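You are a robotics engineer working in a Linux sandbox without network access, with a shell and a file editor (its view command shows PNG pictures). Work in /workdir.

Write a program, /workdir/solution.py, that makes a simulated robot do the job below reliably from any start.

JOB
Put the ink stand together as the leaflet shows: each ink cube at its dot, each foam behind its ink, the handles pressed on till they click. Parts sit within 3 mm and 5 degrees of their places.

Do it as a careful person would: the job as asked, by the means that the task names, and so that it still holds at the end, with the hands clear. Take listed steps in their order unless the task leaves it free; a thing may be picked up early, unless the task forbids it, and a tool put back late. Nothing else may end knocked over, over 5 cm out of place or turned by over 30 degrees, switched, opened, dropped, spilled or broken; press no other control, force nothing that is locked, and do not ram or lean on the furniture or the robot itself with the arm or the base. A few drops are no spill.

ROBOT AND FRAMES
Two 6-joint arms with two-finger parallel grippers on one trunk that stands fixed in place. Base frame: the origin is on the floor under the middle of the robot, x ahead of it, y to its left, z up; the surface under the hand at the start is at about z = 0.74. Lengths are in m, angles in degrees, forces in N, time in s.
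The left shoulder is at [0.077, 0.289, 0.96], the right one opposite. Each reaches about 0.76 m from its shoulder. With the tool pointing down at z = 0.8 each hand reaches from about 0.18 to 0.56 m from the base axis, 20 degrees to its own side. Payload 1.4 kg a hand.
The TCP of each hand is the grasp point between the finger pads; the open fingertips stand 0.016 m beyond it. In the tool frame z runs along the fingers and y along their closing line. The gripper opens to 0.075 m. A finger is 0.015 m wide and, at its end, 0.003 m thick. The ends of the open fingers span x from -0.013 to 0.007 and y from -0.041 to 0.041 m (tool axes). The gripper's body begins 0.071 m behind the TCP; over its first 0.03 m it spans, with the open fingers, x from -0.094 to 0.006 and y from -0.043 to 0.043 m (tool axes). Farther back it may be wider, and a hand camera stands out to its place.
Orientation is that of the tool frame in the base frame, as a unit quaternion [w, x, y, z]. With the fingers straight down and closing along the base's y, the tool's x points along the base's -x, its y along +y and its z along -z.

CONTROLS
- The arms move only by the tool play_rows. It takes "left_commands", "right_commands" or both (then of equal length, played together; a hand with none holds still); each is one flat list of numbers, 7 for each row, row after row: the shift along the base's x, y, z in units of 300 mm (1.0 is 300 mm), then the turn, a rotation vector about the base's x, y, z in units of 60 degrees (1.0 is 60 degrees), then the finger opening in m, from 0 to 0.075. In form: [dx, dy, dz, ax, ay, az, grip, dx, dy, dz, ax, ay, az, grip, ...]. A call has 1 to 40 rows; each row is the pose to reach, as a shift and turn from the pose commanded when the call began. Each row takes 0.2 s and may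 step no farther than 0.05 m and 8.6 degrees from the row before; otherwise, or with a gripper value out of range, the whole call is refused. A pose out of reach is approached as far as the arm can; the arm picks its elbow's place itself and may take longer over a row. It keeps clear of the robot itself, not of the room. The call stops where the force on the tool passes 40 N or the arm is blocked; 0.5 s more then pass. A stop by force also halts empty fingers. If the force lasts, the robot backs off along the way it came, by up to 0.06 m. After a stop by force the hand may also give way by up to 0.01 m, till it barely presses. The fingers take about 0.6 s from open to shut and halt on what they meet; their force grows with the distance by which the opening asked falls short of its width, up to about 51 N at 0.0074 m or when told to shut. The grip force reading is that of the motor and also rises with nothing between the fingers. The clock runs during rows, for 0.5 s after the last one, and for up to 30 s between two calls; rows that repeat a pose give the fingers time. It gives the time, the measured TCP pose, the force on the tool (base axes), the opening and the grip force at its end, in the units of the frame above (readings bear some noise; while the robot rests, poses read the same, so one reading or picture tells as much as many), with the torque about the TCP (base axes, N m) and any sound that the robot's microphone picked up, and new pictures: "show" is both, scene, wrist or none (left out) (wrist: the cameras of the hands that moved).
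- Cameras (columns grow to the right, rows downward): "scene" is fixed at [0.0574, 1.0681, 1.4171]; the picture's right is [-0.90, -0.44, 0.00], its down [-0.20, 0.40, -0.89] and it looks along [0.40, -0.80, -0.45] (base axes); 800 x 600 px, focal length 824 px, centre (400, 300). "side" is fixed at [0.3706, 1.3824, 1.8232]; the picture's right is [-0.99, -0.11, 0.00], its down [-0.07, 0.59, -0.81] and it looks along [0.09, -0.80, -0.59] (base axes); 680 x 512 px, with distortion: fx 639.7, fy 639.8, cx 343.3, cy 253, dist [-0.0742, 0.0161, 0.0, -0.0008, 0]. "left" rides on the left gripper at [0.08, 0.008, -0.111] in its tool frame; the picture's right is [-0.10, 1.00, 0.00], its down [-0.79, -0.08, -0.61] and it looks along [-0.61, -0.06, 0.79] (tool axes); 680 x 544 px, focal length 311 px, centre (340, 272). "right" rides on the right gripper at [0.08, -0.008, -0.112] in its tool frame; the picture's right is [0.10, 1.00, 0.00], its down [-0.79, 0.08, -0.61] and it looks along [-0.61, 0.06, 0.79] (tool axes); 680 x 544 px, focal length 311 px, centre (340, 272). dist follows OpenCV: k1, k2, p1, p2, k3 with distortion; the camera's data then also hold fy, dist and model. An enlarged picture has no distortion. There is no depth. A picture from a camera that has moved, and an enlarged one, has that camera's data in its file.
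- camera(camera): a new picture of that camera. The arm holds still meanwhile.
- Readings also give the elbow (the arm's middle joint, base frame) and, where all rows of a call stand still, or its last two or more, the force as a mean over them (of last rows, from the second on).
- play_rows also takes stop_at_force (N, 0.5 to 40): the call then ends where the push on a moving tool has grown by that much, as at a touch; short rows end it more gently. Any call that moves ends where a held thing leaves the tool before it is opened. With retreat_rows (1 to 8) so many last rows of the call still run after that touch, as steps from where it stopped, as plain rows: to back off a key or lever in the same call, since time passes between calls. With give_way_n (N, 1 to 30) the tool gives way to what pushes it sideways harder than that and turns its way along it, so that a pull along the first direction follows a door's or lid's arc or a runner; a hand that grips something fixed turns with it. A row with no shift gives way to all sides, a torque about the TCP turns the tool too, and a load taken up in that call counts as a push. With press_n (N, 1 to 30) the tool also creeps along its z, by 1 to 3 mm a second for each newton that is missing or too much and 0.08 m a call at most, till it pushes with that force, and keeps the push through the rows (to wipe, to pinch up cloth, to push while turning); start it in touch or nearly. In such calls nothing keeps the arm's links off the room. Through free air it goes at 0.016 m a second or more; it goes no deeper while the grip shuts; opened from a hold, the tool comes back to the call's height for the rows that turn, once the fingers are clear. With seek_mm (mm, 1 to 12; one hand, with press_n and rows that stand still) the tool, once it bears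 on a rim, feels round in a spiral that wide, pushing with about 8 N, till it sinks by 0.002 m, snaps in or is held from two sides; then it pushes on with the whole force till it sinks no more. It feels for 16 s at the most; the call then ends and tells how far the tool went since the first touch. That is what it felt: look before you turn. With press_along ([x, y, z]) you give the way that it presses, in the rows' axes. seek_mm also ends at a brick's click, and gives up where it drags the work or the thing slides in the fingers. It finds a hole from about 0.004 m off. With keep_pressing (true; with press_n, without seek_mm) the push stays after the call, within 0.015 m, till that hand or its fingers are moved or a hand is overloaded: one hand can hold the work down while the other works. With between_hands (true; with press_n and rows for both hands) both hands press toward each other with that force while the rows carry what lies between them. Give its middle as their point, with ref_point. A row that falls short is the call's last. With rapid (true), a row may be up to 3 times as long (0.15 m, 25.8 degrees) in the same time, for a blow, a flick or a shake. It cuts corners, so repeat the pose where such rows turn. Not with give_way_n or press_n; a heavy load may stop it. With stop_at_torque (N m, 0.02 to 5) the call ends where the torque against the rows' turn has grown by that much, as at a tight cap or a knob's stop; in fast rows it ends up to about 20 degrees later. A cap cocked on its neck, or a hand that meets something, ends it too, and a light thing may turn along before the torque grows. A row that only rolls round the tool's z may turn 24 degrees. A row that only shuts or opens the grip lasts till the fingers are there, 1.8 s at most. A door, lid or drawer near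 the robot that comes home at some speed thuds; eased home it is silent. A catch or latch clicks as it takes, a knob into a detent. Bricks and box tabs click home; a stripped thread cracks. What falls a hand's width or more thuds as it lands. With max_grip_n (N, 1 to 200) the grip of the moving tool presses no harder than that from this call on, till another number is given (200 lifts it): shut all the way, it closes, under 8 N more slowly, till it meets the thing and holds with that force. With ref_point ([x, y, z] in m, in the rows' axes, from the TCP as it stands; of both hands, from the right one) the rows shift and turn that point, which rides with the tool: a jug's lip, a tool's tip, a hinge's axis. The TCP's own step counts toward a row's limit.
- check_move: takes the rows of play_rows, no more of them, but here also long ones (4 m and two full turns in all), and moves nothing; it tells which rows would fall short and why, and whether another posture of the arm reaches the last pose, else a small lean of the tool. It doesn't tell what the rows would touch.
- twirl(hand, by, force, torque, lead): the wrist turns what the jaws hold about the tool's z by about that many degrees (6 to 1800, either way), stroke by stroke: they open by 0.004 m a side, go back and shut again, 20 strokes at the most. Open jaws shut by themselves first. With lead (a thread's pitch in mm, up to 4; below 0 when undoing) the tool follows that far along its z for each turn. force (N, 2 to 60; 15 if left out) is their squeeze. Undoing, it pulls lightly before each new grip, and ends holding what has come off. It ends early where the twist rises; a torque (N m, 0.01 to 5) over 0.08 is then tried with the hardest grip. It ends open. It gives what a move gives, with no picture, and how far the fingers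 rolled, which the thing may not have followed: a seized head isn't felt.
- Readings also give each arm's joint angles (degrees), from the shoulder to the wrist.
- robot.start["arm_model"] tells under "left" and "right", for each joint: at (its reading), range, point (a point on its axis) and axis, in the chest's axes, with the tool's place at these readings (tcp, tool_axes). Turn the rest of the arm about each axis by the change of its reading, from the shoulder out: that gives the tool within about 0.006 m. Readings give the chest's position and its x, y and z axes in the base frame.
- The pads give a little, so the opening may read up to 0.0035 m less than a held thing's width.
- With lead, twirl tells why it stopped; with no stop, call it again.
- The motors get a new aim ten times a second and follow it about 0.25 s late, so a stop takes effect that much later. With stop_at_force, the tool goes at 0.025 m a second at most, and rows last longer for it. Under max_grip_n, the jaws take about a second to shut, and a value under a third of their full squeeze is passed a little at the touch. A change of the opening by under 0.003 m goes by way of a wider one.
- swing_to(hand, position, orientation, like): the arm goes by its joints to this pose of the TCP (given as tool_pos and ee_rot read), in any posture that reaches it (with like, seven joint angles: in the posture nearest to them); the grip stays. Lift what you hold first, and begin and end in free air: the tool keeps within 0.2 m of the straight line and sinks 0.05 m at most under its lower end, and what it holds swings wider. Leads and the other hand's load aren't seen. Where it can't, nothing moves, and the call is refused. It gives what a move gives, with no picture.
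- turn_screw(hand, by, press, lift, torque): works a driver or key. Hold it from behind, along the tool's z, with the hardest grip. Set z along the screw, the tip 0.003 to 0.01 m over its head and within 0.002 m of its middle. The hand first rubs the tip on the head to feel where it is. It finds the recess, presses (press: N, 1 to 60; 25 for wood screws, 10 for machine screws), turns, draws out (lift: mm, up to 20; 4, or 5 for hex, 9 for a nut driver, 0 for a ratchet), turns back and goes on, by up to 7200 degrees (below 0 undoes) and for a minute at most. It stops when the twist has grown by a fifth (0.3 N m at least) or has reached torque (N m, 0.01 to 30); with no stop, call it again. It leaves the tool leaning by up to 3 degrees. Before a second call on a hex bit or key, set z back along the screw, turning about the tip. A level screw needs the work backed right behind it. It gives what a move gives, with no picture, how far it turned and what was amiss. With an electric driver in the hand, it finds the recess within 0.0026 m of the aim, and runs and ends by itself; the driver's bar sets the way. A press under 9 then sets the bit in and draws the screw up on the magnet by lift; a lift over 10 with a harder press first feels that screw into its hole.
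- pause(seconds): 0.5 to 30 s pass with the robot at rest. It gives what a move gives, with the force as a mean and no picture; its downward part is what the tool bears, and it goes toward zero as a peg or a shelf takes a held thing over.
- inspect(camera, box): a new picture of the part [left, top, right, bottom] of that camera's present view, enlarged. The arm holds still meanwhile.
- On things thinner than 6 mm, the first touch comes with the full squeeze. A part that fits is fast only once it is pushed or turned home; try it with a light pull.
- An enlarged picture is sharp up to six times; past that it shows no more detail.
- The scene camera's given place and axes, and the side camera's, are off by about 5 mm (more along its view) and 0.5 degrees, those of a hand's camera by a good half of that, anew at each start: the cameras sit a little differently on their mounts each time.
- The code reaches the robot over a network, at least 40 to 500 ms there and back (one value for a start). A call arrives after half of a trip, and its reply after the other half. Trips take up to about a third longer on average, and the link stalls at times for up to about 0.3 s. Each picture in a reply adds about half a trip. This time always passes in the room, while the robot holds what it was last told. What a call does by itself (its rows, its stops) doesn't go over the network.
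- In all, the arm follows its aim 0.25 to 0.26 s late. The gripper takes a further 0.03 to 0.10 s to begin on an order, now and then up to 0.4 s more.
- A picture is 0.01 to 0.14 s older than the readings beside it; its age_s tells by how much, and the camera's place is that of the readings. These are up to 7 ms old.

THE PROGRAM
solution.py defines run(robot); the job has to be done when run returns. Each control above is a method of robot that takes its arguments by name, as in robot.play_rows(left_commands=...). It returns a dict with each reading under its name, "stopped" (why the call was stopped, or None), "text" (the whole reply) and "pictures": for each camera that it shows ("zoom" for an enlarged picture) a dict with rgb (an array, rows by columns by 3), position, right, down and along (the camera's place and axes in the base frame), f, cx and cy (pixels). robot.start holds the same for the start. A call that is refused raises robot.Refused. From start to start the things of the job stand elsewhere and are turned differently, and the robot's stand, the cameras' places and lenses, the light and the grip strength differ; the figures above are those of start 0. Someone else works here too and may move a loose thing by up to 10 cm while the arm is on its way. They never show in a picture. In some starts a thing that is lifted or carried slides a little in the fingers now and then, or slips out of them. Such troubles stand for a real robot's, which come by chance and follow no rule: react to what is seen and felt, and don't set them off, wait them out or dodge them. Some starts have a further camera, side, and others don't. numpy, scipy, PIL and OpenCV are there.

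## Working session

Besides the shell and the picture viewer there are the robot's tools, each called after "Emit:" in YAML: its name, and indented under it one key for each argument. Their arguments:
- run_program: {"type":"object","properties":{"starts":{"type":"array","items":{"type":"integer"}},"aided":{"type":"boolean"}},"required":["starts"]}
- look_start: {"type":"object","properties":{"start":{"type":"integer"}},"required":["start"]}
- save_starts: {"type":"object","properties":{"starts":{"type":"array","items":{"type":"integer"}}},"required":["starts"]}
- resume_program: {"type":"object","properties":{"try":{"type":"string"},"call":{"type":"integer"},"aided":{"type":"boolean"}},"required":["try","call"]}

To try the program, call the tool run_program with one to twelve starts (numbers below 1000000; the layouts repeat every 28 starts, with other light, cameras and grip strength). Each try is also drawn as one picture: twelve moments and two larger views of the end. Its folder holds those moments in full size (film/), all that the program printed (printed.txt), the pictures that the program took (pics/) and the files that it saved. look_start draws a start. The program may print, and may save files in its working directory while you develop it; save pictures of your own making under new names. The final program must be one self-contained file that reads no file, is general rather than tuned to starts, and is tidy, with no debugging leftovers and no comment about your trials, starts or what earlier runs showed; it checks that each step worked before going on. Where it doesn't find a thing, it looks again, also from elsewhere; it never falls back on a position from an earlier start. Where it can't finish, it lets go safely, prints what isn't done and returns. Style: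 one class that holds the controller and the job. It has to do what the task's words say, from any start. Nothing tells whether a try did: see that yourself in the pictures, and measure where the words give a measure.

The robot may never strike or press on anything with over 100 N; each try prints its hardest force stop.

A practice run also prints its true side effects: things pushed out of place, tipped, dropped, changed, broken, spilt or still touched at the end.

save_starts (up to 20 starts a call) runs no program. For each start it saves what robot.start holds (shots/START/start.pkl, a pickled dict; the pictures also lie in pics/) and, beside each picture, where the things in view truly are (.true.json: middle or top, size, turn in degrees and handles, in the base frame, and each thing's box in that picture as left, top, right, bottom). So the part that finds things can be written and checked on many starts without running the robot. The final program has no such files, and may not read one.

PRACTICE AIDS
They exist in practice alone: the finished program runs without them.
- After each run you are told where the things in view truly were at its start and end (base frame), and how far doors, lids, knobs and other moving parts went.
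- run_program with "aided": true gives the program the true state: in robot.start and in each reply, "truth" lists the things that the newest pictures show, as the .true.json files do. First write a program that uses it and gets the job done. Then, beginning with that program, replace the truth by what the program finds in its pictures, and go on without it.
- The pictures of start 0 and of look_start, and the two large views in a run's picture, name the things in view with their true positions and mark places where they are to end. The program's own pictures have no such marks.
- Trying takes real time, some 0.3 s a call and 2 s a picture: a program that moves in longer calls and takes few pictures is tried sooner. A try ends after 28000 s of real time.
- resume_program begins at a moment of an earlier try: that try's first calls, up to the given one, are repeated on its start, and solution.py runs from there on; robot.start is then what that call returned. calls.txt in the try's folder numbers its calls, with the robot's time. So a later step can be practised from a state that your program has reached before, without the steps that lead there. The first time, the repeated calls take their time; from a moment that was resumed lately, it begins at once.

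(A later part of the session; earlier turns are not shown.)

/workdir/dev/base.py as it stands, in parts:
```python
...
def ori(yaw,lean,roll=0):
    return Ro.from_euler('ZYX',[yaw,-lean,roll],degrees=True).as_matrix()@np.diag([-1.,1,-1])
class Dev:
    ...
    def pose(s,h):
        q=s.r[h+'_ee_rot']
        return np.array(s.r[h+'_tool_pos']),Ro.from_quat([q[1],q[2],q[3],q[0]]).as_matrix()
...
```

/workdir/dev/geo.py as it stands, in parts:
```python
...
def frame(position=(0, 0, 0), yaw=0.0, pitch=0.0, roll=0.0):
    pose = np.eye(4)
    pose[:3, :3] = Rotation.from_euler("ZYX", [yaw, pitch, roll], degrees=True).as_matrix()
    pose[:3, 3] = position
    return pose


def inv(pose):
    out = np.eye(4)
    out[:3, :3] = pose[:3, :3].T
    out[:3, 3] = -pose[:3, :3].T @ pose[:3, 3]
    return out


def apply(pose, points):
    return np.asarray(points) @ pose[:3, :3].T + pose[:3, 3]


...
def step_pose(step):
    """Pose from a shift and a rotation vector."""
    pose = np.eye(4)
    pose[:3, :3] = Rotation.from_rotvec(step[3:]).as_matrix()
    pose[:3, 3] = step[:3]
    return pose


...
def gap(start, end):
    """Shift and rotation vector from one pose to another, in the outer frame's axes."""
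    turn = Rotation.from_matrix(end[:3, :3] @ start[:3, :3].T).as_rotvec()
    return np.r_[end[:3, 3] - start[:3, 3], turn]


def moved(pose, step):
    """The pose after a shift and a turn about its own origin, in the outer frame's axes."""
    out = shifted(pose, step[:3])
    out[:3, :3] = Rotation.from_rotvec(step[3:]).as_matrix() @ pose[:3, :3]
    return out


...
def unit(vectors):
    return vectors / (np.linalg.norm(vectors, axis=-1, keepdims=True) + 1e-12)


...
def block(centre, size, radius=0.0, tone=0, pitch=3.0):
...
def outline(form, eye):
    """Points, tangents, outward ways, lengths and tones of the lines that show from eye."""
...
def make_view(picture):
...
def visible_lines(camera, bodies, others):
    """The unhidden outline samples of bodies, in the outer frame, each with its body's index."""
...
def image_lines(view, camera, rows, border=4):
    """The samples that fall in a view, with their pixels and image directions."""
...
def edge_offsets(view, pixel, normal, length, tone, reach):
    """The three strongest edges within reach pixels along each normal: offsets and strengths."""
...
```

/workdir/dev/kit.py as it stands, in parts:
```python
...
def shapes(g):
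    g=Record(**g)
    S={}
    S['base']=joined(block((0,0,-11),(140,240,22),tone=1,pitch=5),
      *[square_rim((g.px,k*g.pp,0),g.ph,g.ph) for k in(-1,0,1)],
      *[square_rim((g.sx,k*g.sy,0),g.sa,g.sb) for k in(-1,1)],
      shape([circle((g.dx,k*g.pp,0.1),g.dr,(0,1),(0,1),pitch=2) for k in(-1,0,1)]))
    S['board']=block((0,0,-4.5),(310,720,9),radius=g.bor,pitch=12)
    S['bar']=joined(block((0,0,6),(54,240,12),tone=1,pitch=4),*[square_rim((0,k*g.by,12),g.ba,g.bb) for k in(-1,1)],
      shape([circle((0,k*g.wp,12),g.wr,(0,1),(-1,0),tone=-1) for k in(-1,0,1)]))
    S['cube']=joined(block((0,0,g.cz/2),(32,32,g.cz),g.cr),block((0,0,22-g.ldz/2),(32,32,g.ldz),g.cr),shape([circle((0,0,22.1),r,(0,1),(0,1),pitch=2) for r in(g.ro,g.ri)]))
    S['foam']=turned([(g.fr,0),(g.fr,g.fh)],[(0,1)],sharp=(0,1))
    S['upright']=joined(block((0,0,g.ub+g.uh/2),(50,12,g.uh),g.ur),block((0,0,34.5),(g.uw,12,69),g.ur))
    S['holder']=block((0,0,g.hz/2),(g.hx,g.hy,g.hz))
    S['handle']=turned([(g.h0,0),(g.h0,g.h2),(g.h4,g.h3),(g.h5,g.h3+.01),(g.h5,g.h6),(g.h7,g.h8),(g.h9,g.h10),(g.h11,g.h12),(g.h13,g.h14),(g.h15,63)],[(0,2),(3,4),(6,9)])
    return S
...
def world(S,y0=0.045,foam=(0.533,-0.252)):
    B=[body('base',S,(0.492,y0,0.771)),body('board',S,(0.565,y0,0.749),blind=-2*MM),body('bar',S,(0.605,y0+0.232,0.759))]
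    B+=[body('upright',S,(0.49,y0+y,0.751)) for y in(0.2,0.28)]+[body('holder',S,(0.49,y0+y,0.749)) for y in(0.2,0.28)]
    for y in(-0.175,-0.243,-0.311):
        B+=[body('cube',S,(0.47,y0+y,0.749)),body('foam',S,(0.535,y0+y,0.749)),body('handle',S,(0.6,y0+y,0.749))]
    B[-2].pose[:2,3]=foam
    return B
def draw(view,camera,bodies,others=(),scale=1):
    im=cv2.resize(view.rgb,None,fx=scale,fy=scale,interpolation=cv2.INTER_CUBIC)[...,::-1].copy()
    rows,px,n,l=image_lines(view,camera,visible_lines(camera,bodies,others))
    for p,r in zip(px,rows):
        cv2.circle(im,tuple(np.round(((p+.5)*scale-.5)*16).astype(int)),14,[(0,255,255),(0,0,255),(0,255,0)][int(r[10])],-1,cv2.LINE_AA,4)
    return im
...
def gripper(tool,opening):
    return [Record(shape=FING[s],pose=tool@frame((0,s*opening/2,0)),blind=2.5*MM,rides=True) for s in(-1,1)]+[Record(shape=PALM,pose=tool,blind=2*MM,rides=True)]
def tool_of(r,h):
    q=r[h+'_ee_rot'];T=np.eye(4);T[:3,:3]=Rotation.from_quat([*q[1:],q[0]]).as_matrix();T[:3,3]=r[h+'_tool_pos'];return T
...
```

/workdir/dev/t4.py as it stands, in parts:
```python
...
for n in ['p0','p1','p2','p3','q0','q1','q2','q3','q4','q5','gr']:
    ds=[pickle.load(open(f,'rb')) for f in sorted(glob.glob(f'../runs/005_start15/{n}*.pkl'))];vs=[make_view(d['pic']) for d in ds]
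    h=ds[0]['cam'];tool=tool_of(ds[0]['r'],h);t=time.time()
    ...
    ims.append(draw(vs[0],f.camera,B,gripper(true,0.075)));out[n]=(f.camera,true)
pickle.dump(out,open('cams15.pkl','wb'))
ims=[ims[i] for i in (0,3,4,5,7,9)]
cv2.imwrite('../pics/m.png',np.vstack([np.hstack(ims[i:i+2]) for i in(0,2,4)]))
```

View /workdir/pics/m.png

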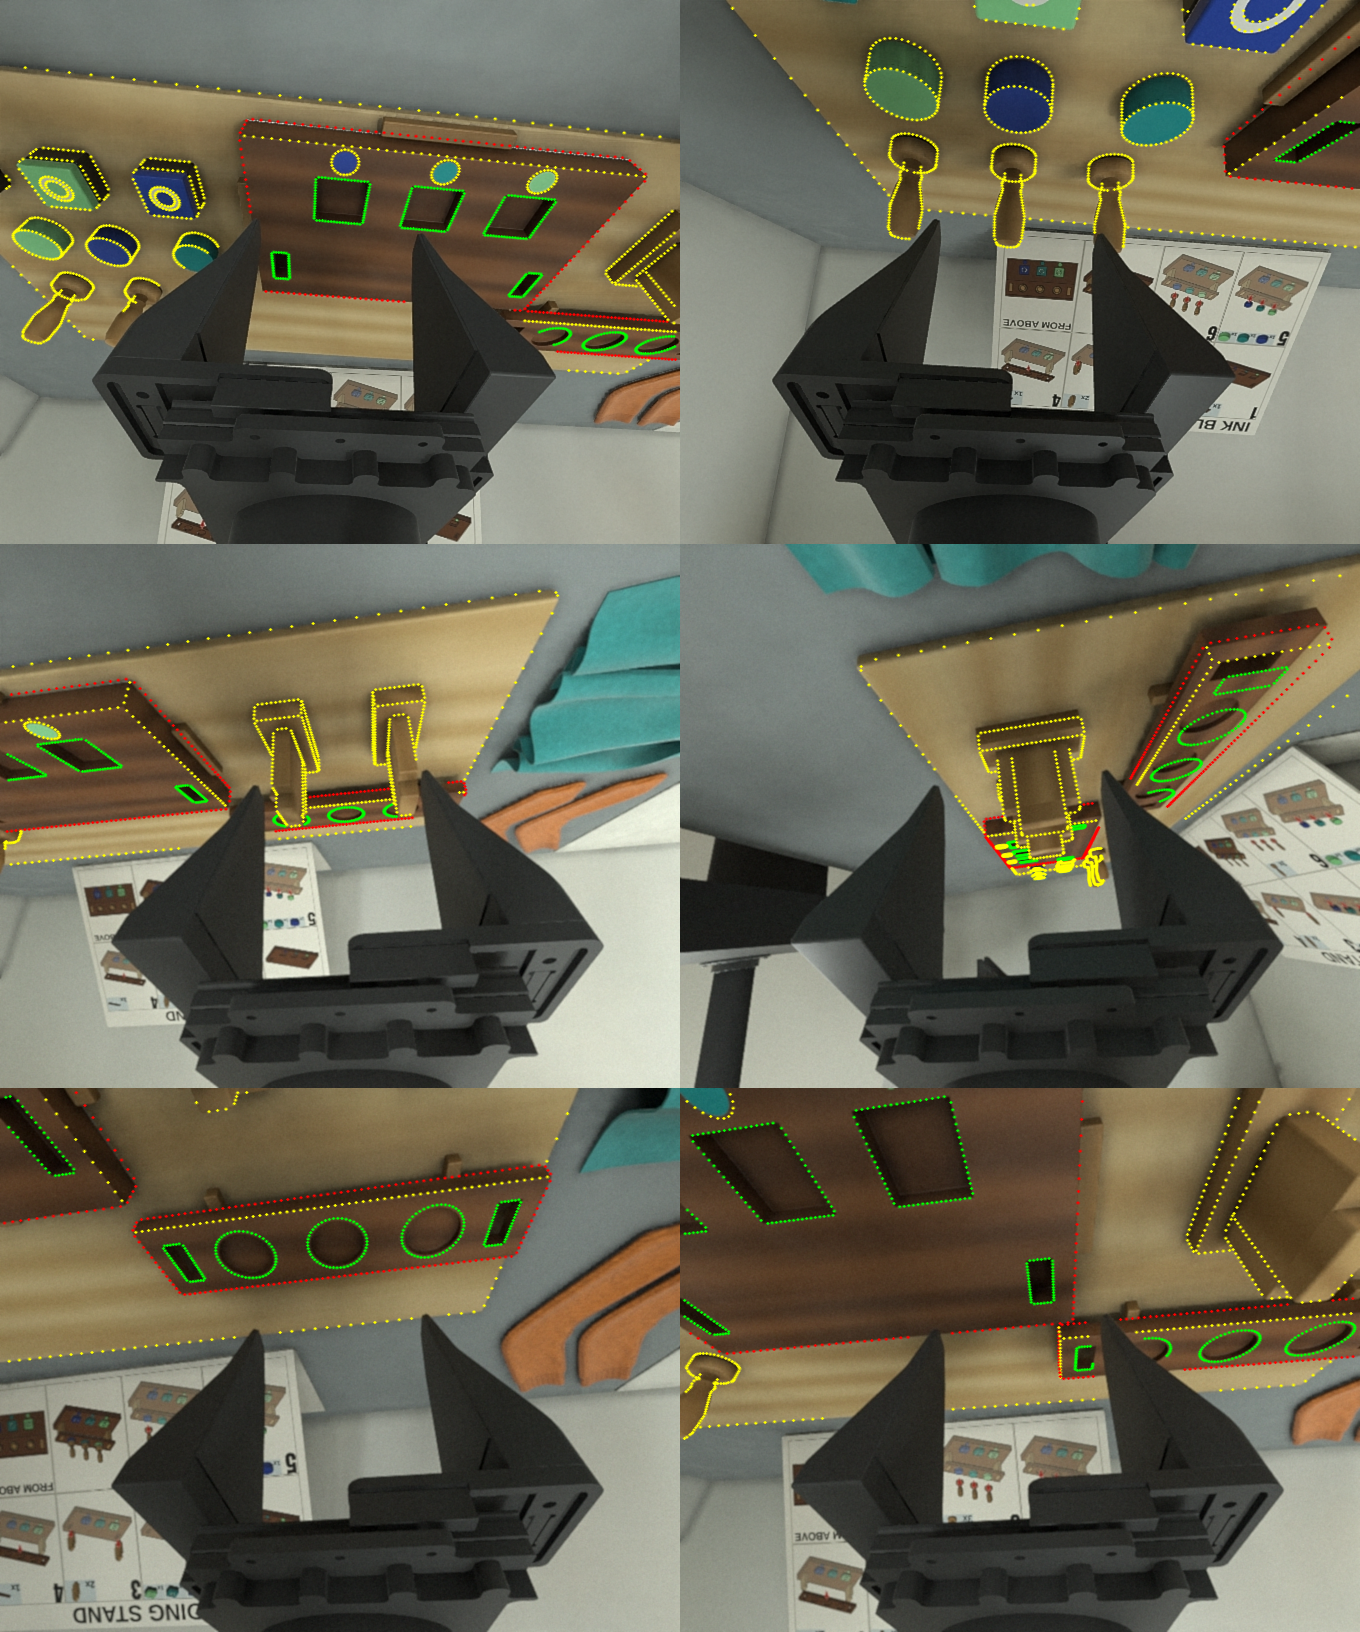

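```bash
cd /workdir/dev; python3 - <<'E'
import re
s=open('kit.py').read()
s=s.replace("block((0,0,34.5),(g.uw,12,69),g.ur))","block((0,0,g.ub/2+.5),(g.uw,12,g.ub+1),g.ur),block((0,0,(69+g.ub+g.uh)/2-.5),(g.uw,g.utw,69-g.ub-g.uh+1),g.ur))").replace("ldz=10.","ldz=10.,utw=12.,ubw=12.,cw=32.,lw=32.,uy=50.,ch=22.")
s=s.replace("(50,12,g.uh)","(g.uy,g.ubw,g.uh)").replace("(32,32,g.cz)","(g.cw,g.cw,g.cz)").replace("block((0,0,22-g.ldz/2),(32,32,g.ldz)","block((0,0,g.ch-g.ldz/2),(g.lw,g.lw,g.ldz)").replace("(0,0,22.1)","(0,0,g.ch+.1)")
open('kit.py','w').write(s)
E
cat > ba.py <<'E'
from kit import *
import pickle,glob,json,sys
from scipy.spatial import cKDTree
cams=pickle.load(open('cams15.pkl','rb'))
names=['p0','p1','p2','p3','q0','q1','q2','q3','q4','q5','gr']
V={n:[make_view(pickle.load(open(f,'rb'))['pic']) for f in sorted(glob.glob(f'../runs/005_start15/{n}*.pkl'))] for n in names}
M={n:inv(cams[n][1])@cams[n][0] for n in names}
C={n:cams[n][0] for n in names}
C['q1']=moved(cams['q1'][1],np.r_[0.0,-0.008,0.009,0,0,0])@M['q1']
g=dict(G);keys=[k for k in g if k not in('ut','h1')]
S=shapes(g);B=world(S);off=np.zeros((len(B),4))
def build(g):
    B=world(shapes(g))
    for b,o in zip(B,off): b.pose=moved(b.pose,np.r_[o[:3],0,0,o[3]])
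    return B
for it,reach in enumerate([6,4,3,2,2,1.5,1.5]):
    B=build(g);Bk=[build({**g,k:g[k]+0.01}) for k in keys]
    nk,nb=len(keys),len(B);N=nk+4*nb+6*len(names)
    H=np.zeros((N,N));bb=np.zeros(N);res=[]
    for ci,n in enumerate(names):
        O=gripper(C[n]@inv(M[n]),0.075);eye=C[n]
        for v in V[n]:
            rows,px,nr,ln=image_lines(v,eye,visible_lines(eye,B,O));zoom=np.sqrt(v.f/311)
            o,s=edge_offsets(v,px,nr,ln,rows[:,10],max(2,round(reach*zoom)))
            w0=reach*zoom*.3;ch=(np.arange(len(o)),(s**1.5/(1+(o/w0)**2)).argmax(1));o=o[ch];s=s[ch]
            w=np.clip(ln/6,.2,1)*s**2/(s**2+.04**2)/(1+(o/w0)**2)**2
            loc=apply(inv(eye),rows[:,:3]);pull=(np.c_[nr,-np.sum(nr*loc[:,:2],1)/loc[:,2]]*v.f/loc[:,2:])@eye[:3,:3].T
            J=np.zeros((len(o),N));own=rows[:,11].astype(int)
            for bi,b in enumerate(B):
                m=own==bi
                if not m.any(): continue
                J[m,nk+4*bi:nk+4*bi+3]=pull[m];J[m,nk+4*bi+3]=np.cross(rows[m,:3]-b.pose[:3,3],pull[m])[:,2]
                e=apply(inv(b.pose),eye[:3,3]);o0=outline(b.shape,e);idx=cKDTree(np.c_[apply(b.pose,o0[:,:3]),o0[:,3:6]@b.pose[:3,:3].T]).query(rows[m,:6])[1]
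                for ki in range(nk):
                    o1=outline(Bk[ki][bi].shape,e)
                    if len(o1)==len(o0):
                        dd=(o1[idx,:3]-o0[idx,:3]);dd[np.linalg.norm(dd,axis=1)>1e-4]=0
                        J[m,ki]=np.sum((dd@b.pose[:3,:3].T)*pull[m],1)/0.01
            c0=nk+4*nb+6*ci;J[:,c0:c0+3]=-pull;J[:,c0+3:c0+6]=-np.cross(rows[:,:3]-eye[:3,3],pull)
            H+=J.T@(J*w[:,None]);bb+=J.T@(w*o);res.append(np.abs(o[s>.05]))
    pr=np.r_[np.full(nk,1/3.**2),np.tile([1/.002**2,1/.002**2,1/.0003**2,1/.02**2],nb),np.tile([1e2]*6,len(names))];pr[nk:nk+4]=1e12
    cur=np.r_[np.zeros(nk),off.ravel(),np.zeros(6*len(names))]
    if it<2: pr[:nk]=1/.3**2
    d=np.linalg.solve(H+np.diag(pr),bb-pr*cur);sd=np.sqrt(np.diag(np.linalg.inv(H+np.diag(pr))))
    for ki,k in enumerate(keys): g[k]+=d[ki]
    off+=d[nk:nk+4*nb].reshape(-1,4)
    for ci,n in enumerate(names): C[n]=moved(C[n],d[nk+4*nb+6*ci:][:6])
    print(it,np.median(np.concatenate(res)).round(3))
print(' '.join(f'{k}={g[k]:.2f}±{sd[i]:.2f}' for i,k in enumerate(keys)))
for b,o in zip(B,off): print(b.name,(o[:3]*1000).round(2),np.degrees(o[3]).round(2),end='; ')
pickle.dump((g,off,C),open('ba.pkl','wb'))
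B=build(g);ims=[draw(V[n][1],C[n],B,gripper(C[n]@inv(M[n]),.075)) for n in('p1','p3','q1','q0')]
cv2.imwrite('../pics/m.png',np.vstack([np.hstack(ims[i:i+2]) for i in(0,2)]))
E
time python3 ba.py
```

```text
0 0.438
1 0.241
2 0.212
3 0.195
4 0.183
5 0.178
6 0.175
px=-32.14±0.04 pp=60.08±0.04 ph=16.86±0.02 sx=34.97±0.07 sy=102.20±0.04 sa=15.60±0.06 sb=6.52±0.04 dx=-59.89±0.06 dr=7.14±0.04 wr=17.25±0.04 wp=60.10±0.07 by=102.23±0.06 ba=15.63±0.07 bb=6.74±0.04 cr=1.99±0.16 cz=12.96±2.42 ro=9.08±0.03 ri=5.88±3.00 ur=-0.06±0.30 uh=44.43±0.26 ub=12.95±0.27 uw=28.87±0.24 fr=15.82±0.03 fh=14.88±0.11 hx=70.23±0.12 hy=32.28±0.09 hz=14.05±0.10 bor=1.50±3.00 h0=14.97±0.05 h2=8.89±0.21 h3=10.99±0.22 h4=13.50±0.25 h5=5.59±0.09 h6=15.66±1.22 h7=6.81±0.24 h8=19.19±1.14 h9=6.22±0.12 h10=21.50±0.57 h11=10.19±0.05 h12=37.89±0.38 h13=10.16±0.06 h14=56.97±0.38 h15=7.10±0.23 ldz=8.92±0.12 utw=11.35±0.26 ubw=11.54±0.20 cw=32.10±0.11 lw=31.67±0.11 uy=49.50±0.19 ch=22.31±0.11
base [-0. -0. -0.] -0.0; board [0.11 0.47 0.36] -0.01; bar [0.18 0.52 0.03] -0.06; upright [0.   0.43 0.06] 0.19; upright [0.31 0.52 0.05] -0.3; holder [0.02 0.42 0.14] 0.06; holder [ 0.36  0.59 -0.09] 0.05; cube [ 0.09 -0.21  0.02] 0.0; foam [ 0.18 -0.18  0.2 ] -0.0; handle [ 0.28 -0.14  0.16] 0.0; cube [-0.03 -0.29  0.14] 0.01; foam [ 0.26 -0.23  0.1 ] 0.0; handle [ 0.36 -0.28  0.09] 0.0; cube [-0.12 -0.25 -0.07] -0.03; foam [ 0.34 -0.51  0.08] -0.0; handle [ 0.42 -0.56  0.07] -0.0; 
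real	0m21.668s
user	0m35.603s
sys	0m0.221s
```

View /workdir/pics/m.png

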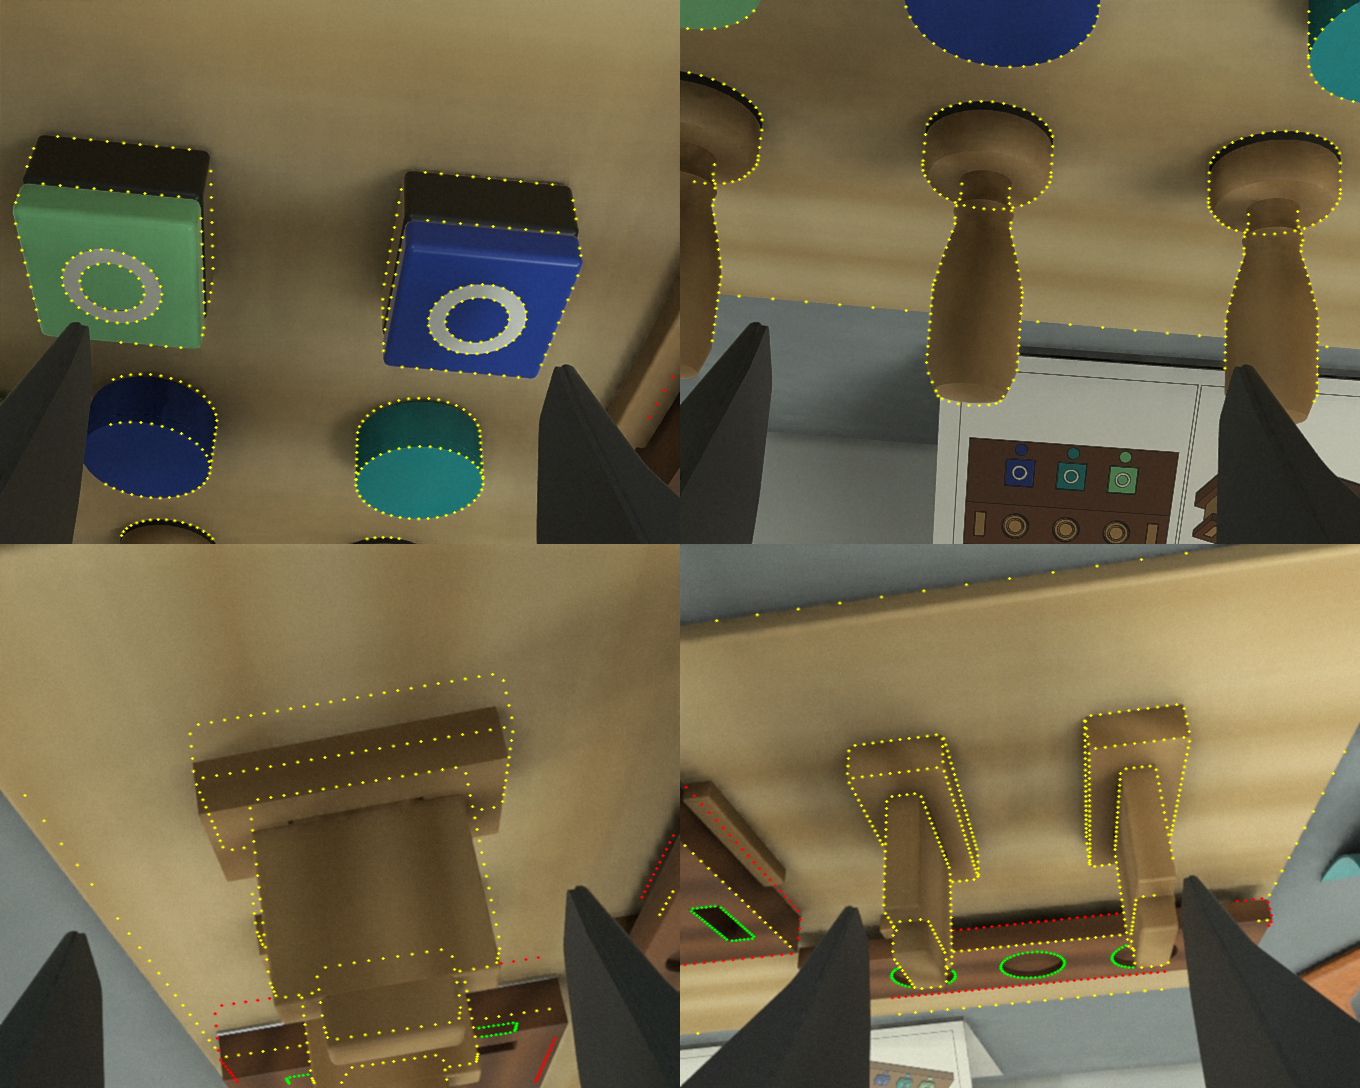

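```bash
cd /workdir/dev; cat > t5.py <<'E'
from kit import *
import pickle,glob
g,off,C=pickle.load(open('ba.pkl','rb'))
AM=pickle.load(open('../shots/15/start.pkl','rb'))['arm_model']
def jac(h,q):
    m=AM[h];T=frame((0,0,.96));cols=[];ax=[]
    for i in range(7):
        if i==2: continue
        a=unit(np.array(m['axis'][i]));p=np.array(m['point'][i])
        ax.append((T[:3,:3]@a,apply(T,p)))
        T=T@frame(p)@step_pose(np.r_[0,0,0,a*np.radians(q[i]-m['at'][i])])@frame(-p)
    tcp=apply(T,m['tcp']);R=T[:3,:3]@np.array(m['tool_axes']).T
    return np.array([np.r_[np.cross(a,tcp-p),a] for a,p in ax]).T,R
for h,names in(('left',['q0','q2','q3','q4','q5','gr']),('right',['p0','p1','p2','p3'])):
    A=[];b=[]
    def feat(n):
        d=pickle.load(open(f'../runs/005_start15/{n}.pkl','rb'));v=make_view(d['pic']);tool=tool_of(d['r'],h)
        J,R=jac(h,d['r'][h+'_joint angles']);K=np.zeros((6,6));K[:3,:3]=R;K[3:,3:]=R
        return np.c_[J,K],gap(tool,C[n]@inv(v.told)@tool),tool,v
    for n in names:
        a,e,_,_=feat(n);w=np.r_[[1e3]*3,[57.3*5]*3];A.append(a*w[:,None]);b.append(e*w)
    A=np.vstack(A);b=np.concatenate(b);pr=np.diag(1/np.r_[np.radians([2]*6),[.003]*3,np.radians([.3]*3)]**2)
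    x=np.linalg.solve(A.T@A+pr,A.T@b);print(h,np.degrees(x[:6]).round(2),(x[6:9]*1000).round(1),np.degrees(x[9:]).round(2));print(((A@x-b).reshape(-1,6)/[1,1,1,5,5,5]).round(2))
    if h=='left':
        a,e,tool,v=feat('q1');e=a@x;print('q1',(e[:3]*1000).round(1),np.degrees(e[3:]).round(1))
        cams=pickle.load(open('cams15.pkl','rb'));t=moved(tool,e);cams['q1']=(t@inv(tool)@v.told,t);pickle.dump(cams,open('cams15.pkl','wb'))
E
python3 t5.py; sed -i "/^C\['q1'\]/d" ba.py; python3 - <<'E'
import re
s=open('/workdir/dev/kit.py').read()
for k,v in dict(dr=7.1,wr=17.25,cr=2.,fr=15.85,h2=9.,h3=11.,h4=13.5,h6=15.7,h8=19.,h9=6.2,h10=21.5,h11=10.2,h12=38.,h13=10.2,h14=57.,ldz=9.,cz=13.).items():
    s=re.sub(r'\b'+k+r'=[-0-9.]+',f'{k}={v}',s,count=1)
open('/workdir/dev/kit.py','w').write(s)
E
python3 ba.py | tail -2
```

```text
left [ 0.66 -2.51  2.6  -3.7   0.43 -0.95] [4.7 1.6 4.6] [-0.38 -0.14  0.01]
[[-0.97 -0.53 -5.99  0.07  0.22 -0.09]
 [ 2.77 -3.19  1.35  0.22  0.08 -0.03]
 [ 4.89 -2.07  2.53  0.22  0.06  0.1 ]
 [-0.04  1.37  3.82  0.06  0.23 -0.05]
 [ 0.83  0.95  2.08  0.04  0.04  0.04]
 [ 3.3   4.28 -4.68 -0.56  0.72 -0.25]]
q1 [ 9.4 -0.2 -0.8] [ 1.5 -4.1 -1.3]
right [ 1.09 -2.08  2.77 -2.6   1.91  1.14] [-0.7  0.  -2.2] [-0.08 -0.1   0.03]
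[[ 0.56  0.2   2.02  0.04  0.12  0.16]
 [-0.8   0.06 -0.3  -0.16 -0.01  0.08]
 [ 0.69  0.23 -0.67  0.03  0.04 -0.07]
 [ 0.42 -0.23 -1.17  0.13 -0.09 -0.12]]
px=-32.14±0.04 pp=60.08±0.04 ph=16.86±0.02 sx=34.97±0.07 sy=102.21±0.04 sa=15.60±0.06 sb=6.51±0.04 dx=-59.89±0.06 dr=7.14±0.04 wr=17.25±0.04 wp=60.09±0.07 by=102.23±0.06 ba=15.63±0.07 bb=6.74±0.05 cr=1.99±0.16 cz=13.48±2.54 ro=9.08±0.03 ri=5.88±3.00 ur=0.99±0.26 uh=45.28±0.33 ub=11.77±0.35 uw=29.57±0.30 fr=15.82±0.03 fh=14.81±0.11 hx=70.24±0.15 hy=32.19±0.09 hz=13.95±0.07 bor=1.50±3.00 h0=14.96±0.04 h2=9.00±3.00 h3=11.00±0.15 h4=13.49±0.19 h5=5.59±0.07 h6=16.15±0.34 h7=6.94±0.11 h8=18.99±0.28 h9=6.08±0.11 h10=21.71±0.41 h11=10.16±0.05 h12=37.17±0.31 h13=10.19±0.05 h14=56.40±0.34 h15=7.40±0.19 ldz=8.78±0.12 utw=11.80±0.26 ubw=11.68±0.17 cw=32.10±0.11 lw=31.69±0.11 uy=50.43±0.20 ch=22.31±0.11
base [-0.  0. -0.] -0.0; board [0.11 0.38 0.36] -0.02; bar [ 0.27  0.51 -0.01] -0.08; upright [-0.02  0.29  0.34] 0.31; upright [ 0.65  0.48 -0.07] -0.39; holder [-0.02  0.35  0.2 ] 0.08; holder [-0.06  0.37  0.28] 0.21; cube [ 0.09 -0.2  -0.01] -0.02; foam [ 0.21 -0.18  0.25] -0.0; handle [ 0.29 -0.17  0.15] 0.0; cube [-0.03 -0.3   0.12] -0.0; foam [ 0.31 -0.26  0.13] 0.0; handle [ 0.36 -0.3   0.09] 0.0; cube [-0.18 -0.25 -0.07] -0.04; foam [ 0.4  -0.56  0.11] -0.0; handle [ 0.41 -0.56  0.04] -0.0; 
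```

View /workdir/pics/m.png

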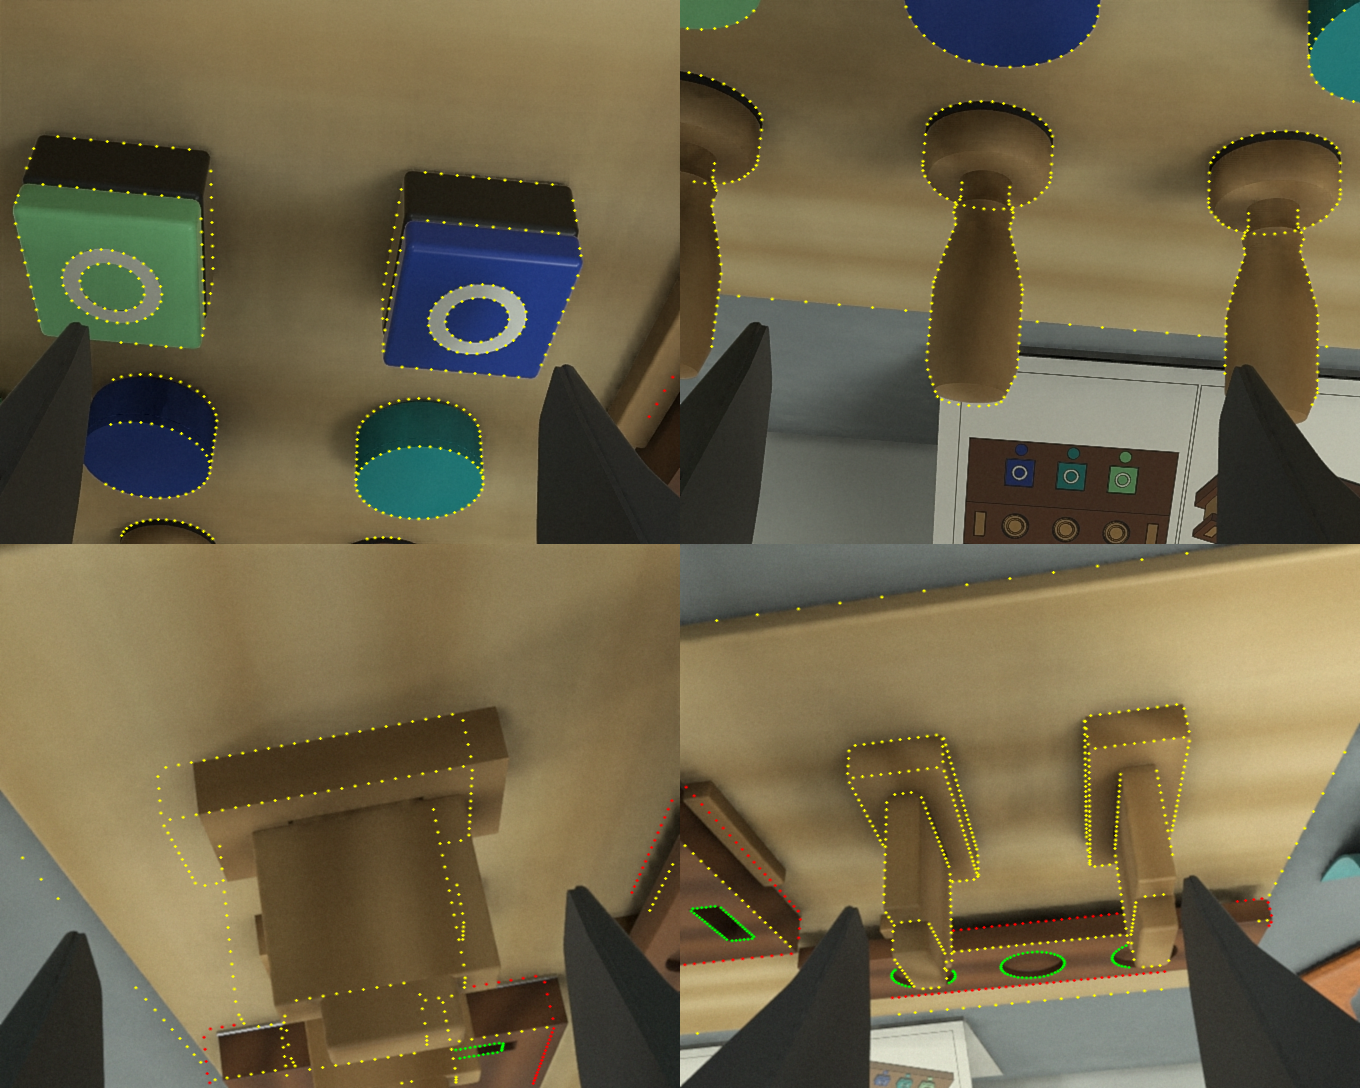

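```bash
cd /workdir/dev; cat > e3.py <<'E'
def run(robot):
    d=Dev(robot); D=[]
    y0=[t for t in robot.start['truth'] if 'base' in t['name']][0]['centre'][1]
    def go(h,p,yaw,lean,roll=0,snap=True):
        p=np.array(p)
        try: rows,g=d.rows(h,p,ori(yaw,lean,roll),step=1,astep=180,hold=0)
        except Exception as e: print(e)
        if 'every row' not in robot.check_move(**{h+'_commands':rows})['text']:
            print('skip',h,p,yaw,lean);return
        r=d.go(h,p,ori(yaw,lean,roll),quiet=True,hold=2,**(dict(show='wrist') if snap else {}))
        if snap: D.append(dict(pic=r['pictures'][h],cam=h,r={k:v for k,v in r.items() if k not in('pictures','truth')}))
    go('left',[0.3,0.33,0.97],0,0,snap=False)
    for p,yaw,lean in [([0.42,-0.2,0.93],0,5),([0.45,-0.2,0.85],0,0),([0.45,-0.28,0.85],-30,15),([0.46,-0.14,0.84],35,20),([0.46,-0.2,0.83],0,40),([0.55,-0.2,0.87],15,25),([0.58,-0.25,0.87],0,45),
        ([0.45,-0.02,0.85],0,15),([0.45,-0.02,0.83],0,30),([0.45,0.04,0.83],0,30),([0.45,0.04,0.829],0,30),([0.452,0.04,0.829],0,30),([0.452,0.042,0.829],0,30),([0.45,0.04,0.829],0,30),([0.45,0.1,0.83],0,40),([0.52,0.08,0.88],40,45),([0.52,0.0,0.88],30,35),([0.52,-0.06,0.88],0,25),([0.36,0.0,0.83],0,10),([0.40,-0.05,0.86],70,20)]:
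        go('right',p,yaw,lean)
    go('right',[0.3,-0.33,0.95],0,0,snap=False)
    for p,yaw,lean,roll in [([0.42,0.25,0.93],0,5,0),([0.47,0.28,0.88],0,0,0),([0.46,0.25,0.87],0,20,0),([0.46,0.25,0.87],0,40,0),([0.52,0.15,0.88],0,20,0),([0.52,0.05,0.87],0,30,0),([0.51,-0.05,0.85],0,40,0),([0.36,0.0,0.83],0,10,0),([0.45,0.1,0.86],-40,10,0),
        ([0.52,0.08,0.88],-90,25,10),([0.52,0.08,0.86],-90,35,0),([0.55,0.28,0.88],-90,10,12),([0.6,0.28,0.83],-90,15,14),([0.52,0.3,0.90],-90,15,5),([0.48,0.40,0.9],-90,25,0),([0.48,0.39,0.84],-90,35,0),([0.48,0.39,0.93],-60,25,0)]:
        go('left',p,yaw,lean,roll)
    pickle.dump((D,robot.start['truth'],robot.start['arm_model']),open('D.pkl','wb'))
E
cat base.py e3.py > ../solution.py
```

```text
(no output)
```

Emit:
run_program:
  starts: [2,7]
  aided: true

```text
start 2: the program ran to its end; ended at 108 s after 78 calls; force stops 0; side effects: none; picture: runs/006_start2/film.png
truly, at the start (base frame, m): beech upright middle [0.49, 0.245, 0.785], turned -90.0 degrees; beech upright middle [0.49, 0.325, 0.785], turned -90.0 degrees; well bar middle [0.605, 0.277, 0.765], turned -90.0 degrees; mint green ink cube middle [0.47, -0.198, 0.76], turned -90.0 degrees; mint green blending foam middle [0.535, -0.266, 0.756], turned -90.0 degrees; teal ink cube middle [0.47, -0.266, 0.76], turned -90.0 degrees; teal blending foam middle [0.535, -0.13, 0.756], turned -90.0 degrees; blue ink cube middle [0.47, -0.13, 0.76], turned -90.0 degrees; blue blending foam middle [0.535, -0.198, 0.756], turned -90.0 degrees; beech handle middle [0.611, -0.145, 0.78], turned 79.0 degrees; beech handle middle [0.6, -0.198, 0.78], turned -90.0 degrees; beech handle middle [0.592, -0.251, 0.78], turned -1.0 degrees; ink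 stand base middle [0.492, 0.045, 0.76], turned -90.0 degrees; ink project board middle [0.565, 0.045, 0.751], turned -90.0 degrees
truly, at the end (base frame, m): beech upright middle [0.49, 0.245, 0.785], turned -90.0 degrees; beech upright middle [0.49, 0.325, 0.785], turned -90.0 degrees; well bar middle [0.605, 0.277, 0.765], turned -90.0 degrees; mint green ink cube middle [0.47, -0.198, 0.76], turned -90.0 degrees; mint green blending foam middle [0.535, -0.266, 0.756], turned -90.0 degrees; teal ink cube middle [0.47, -0.266, 0.76], turned -90.0 degrees; teal blending foam middle [0.535, -0.13, 0.756], turned -90.0 degrees; blue ink cube middle [0.494, -0.112, 0.76], turned -88.0 degrees; blue blending foam middle [0.535, -0.198, 0.756], turned -90.0 degrees; beech handle middle [0.611, -0.145, 0.78], turned 79.0 degrees; beech handle middle [0.6, -0.198, 0.78], turned -90.0 degrees; beech handle middle [0.592, -0.251, 0.78], turned -1.0 degrees; teal tea towel middle [0.506, 0.557, 0.749], its own corners [[0.404, 0.679, 0.741], [0.416, 0.435, 0.741], [0.596, 0.433, 0.742], [0.606, 0.678, 0.741]], 53% lying open; orange sock middle [0.779, 0.513, 0.744], its own corners (two of the hem, then the upper outer ends) [[0.638, 0.549, 0.745], [0.771, 0.447, 0.745], [0.931, 0.52, 0.746], [0.904, 0.57, 0.747]], the middle of its top edge [0.75, 0.517, 0.741], 100% lying open; ink stand base middle [0.492, 0.045, 0.76], turned -90.0 degrees; ink project board middle [0.565, 0.045, 0.751], turned -90.0 degrees

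start 7: the program ran to its end; ended at 88 s after 78 calls; force stops 0; side effects: none; picture: runs/006_start7/film.png
truly, at the start (base frame, m): beech upright middle [0.49, 0.245, 0.785], turned -90.0 degrees; beech upright middle [0.49, 0.325, 0.785], turned -90.0 degrees; well bar middle [0.605, 0.277, 0.765], turned -90.0 degrees; mint green ink cube middle [0.483, -0.19, 0.76], turned -62.0 degrees; mint green blending foam middle [0.535, -0.266, 0.756], turned -90.0 degrees; teal ink cube middle [0.47, -0.266, 0.76], turned -90.0 degrees; teal blending foam middle [0.535, -0.13, 0.756], turned -90.0 degrees; blue ink cube middle [0.47, -0.13, 0.76], turned -90.0 degrees; blue blending foam middle [0.535, -0.198, 0.756], turned -90.0 degrees; beech handle middle [0.6, -0.13, 0.78], turned -90.0 degrees; beech handle middle [0.6, -0.198, 0.78], turned -90.0 degrees; beech handle middle [0.6, -0.266, 0.78], turned -90.0 degrees; ink stand base middle [0.492, 0.045, 0.76], turned -90.0 degrees; ink project board middle [0.565, 0.045, 0.751], turned -90.0 degrees
truly, at the end (base frame, m): beech upright middle [0.49, 0.245, 0.785], turned -90.0 degrees; beech upright middle [0.49, 0.325, 0.785], turned -90.0 degrees; well bar middle [0.605, 0.277, 0.765], turned -90.0 degrees; mint green ink cube middle [0.483, -0.19, 0.76], turned -62.0 degrees; mint green blending foam middle [0.535, -0.266, 0.756], turned -90.0 degrees; teal ink cube middle [0.47, -0.266, 0.76], turned -90.0 degrees; teal blending foam middle [0.535, -0.13, 0.756], turned -90.0 degrees; blue ink cube middle [0.47, -0.13, 0.76], turned -90.0 degrees; blue blending foam middle [0.535, -0.198, 0.756], turned -90.0 degrees; beech handle middle [0.6, -0.13, 0.78], turned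 -90.0 degrees; beech handle middle [0.6, -0.198, 0.78], turned -90.0 degrees; beech handle middle [0.6, -0.266, 0.78], turned -90.0 degrees; teal tea towel middle [0.507, 0.557, 0.749], its own corners [[0.405, 0.679, 0.741], [0.416, 0.435, 0.741], [0.596, 0.432, 0.742], [0.607, 0.677, 0.741]], 53% lying open; orange sock middle [0.779, 0.512, 0.744], its own corners (two of the hem, then the upper outer ends) [[0.638, 0.549, 0.745], [0.771, 0.446, 0.745], [0.931, 0.519, 0.746], [0.904, 0.569, 0.747]], the middle of its top edge [0.751, 0.517, 0.741], 100% lying open; ink stand base middle [0.492, 0.045, 0.76], turned -90.0 degrees; ink project board middle [0.565, 0.045, 0.751], turned -90.0 degrees
```

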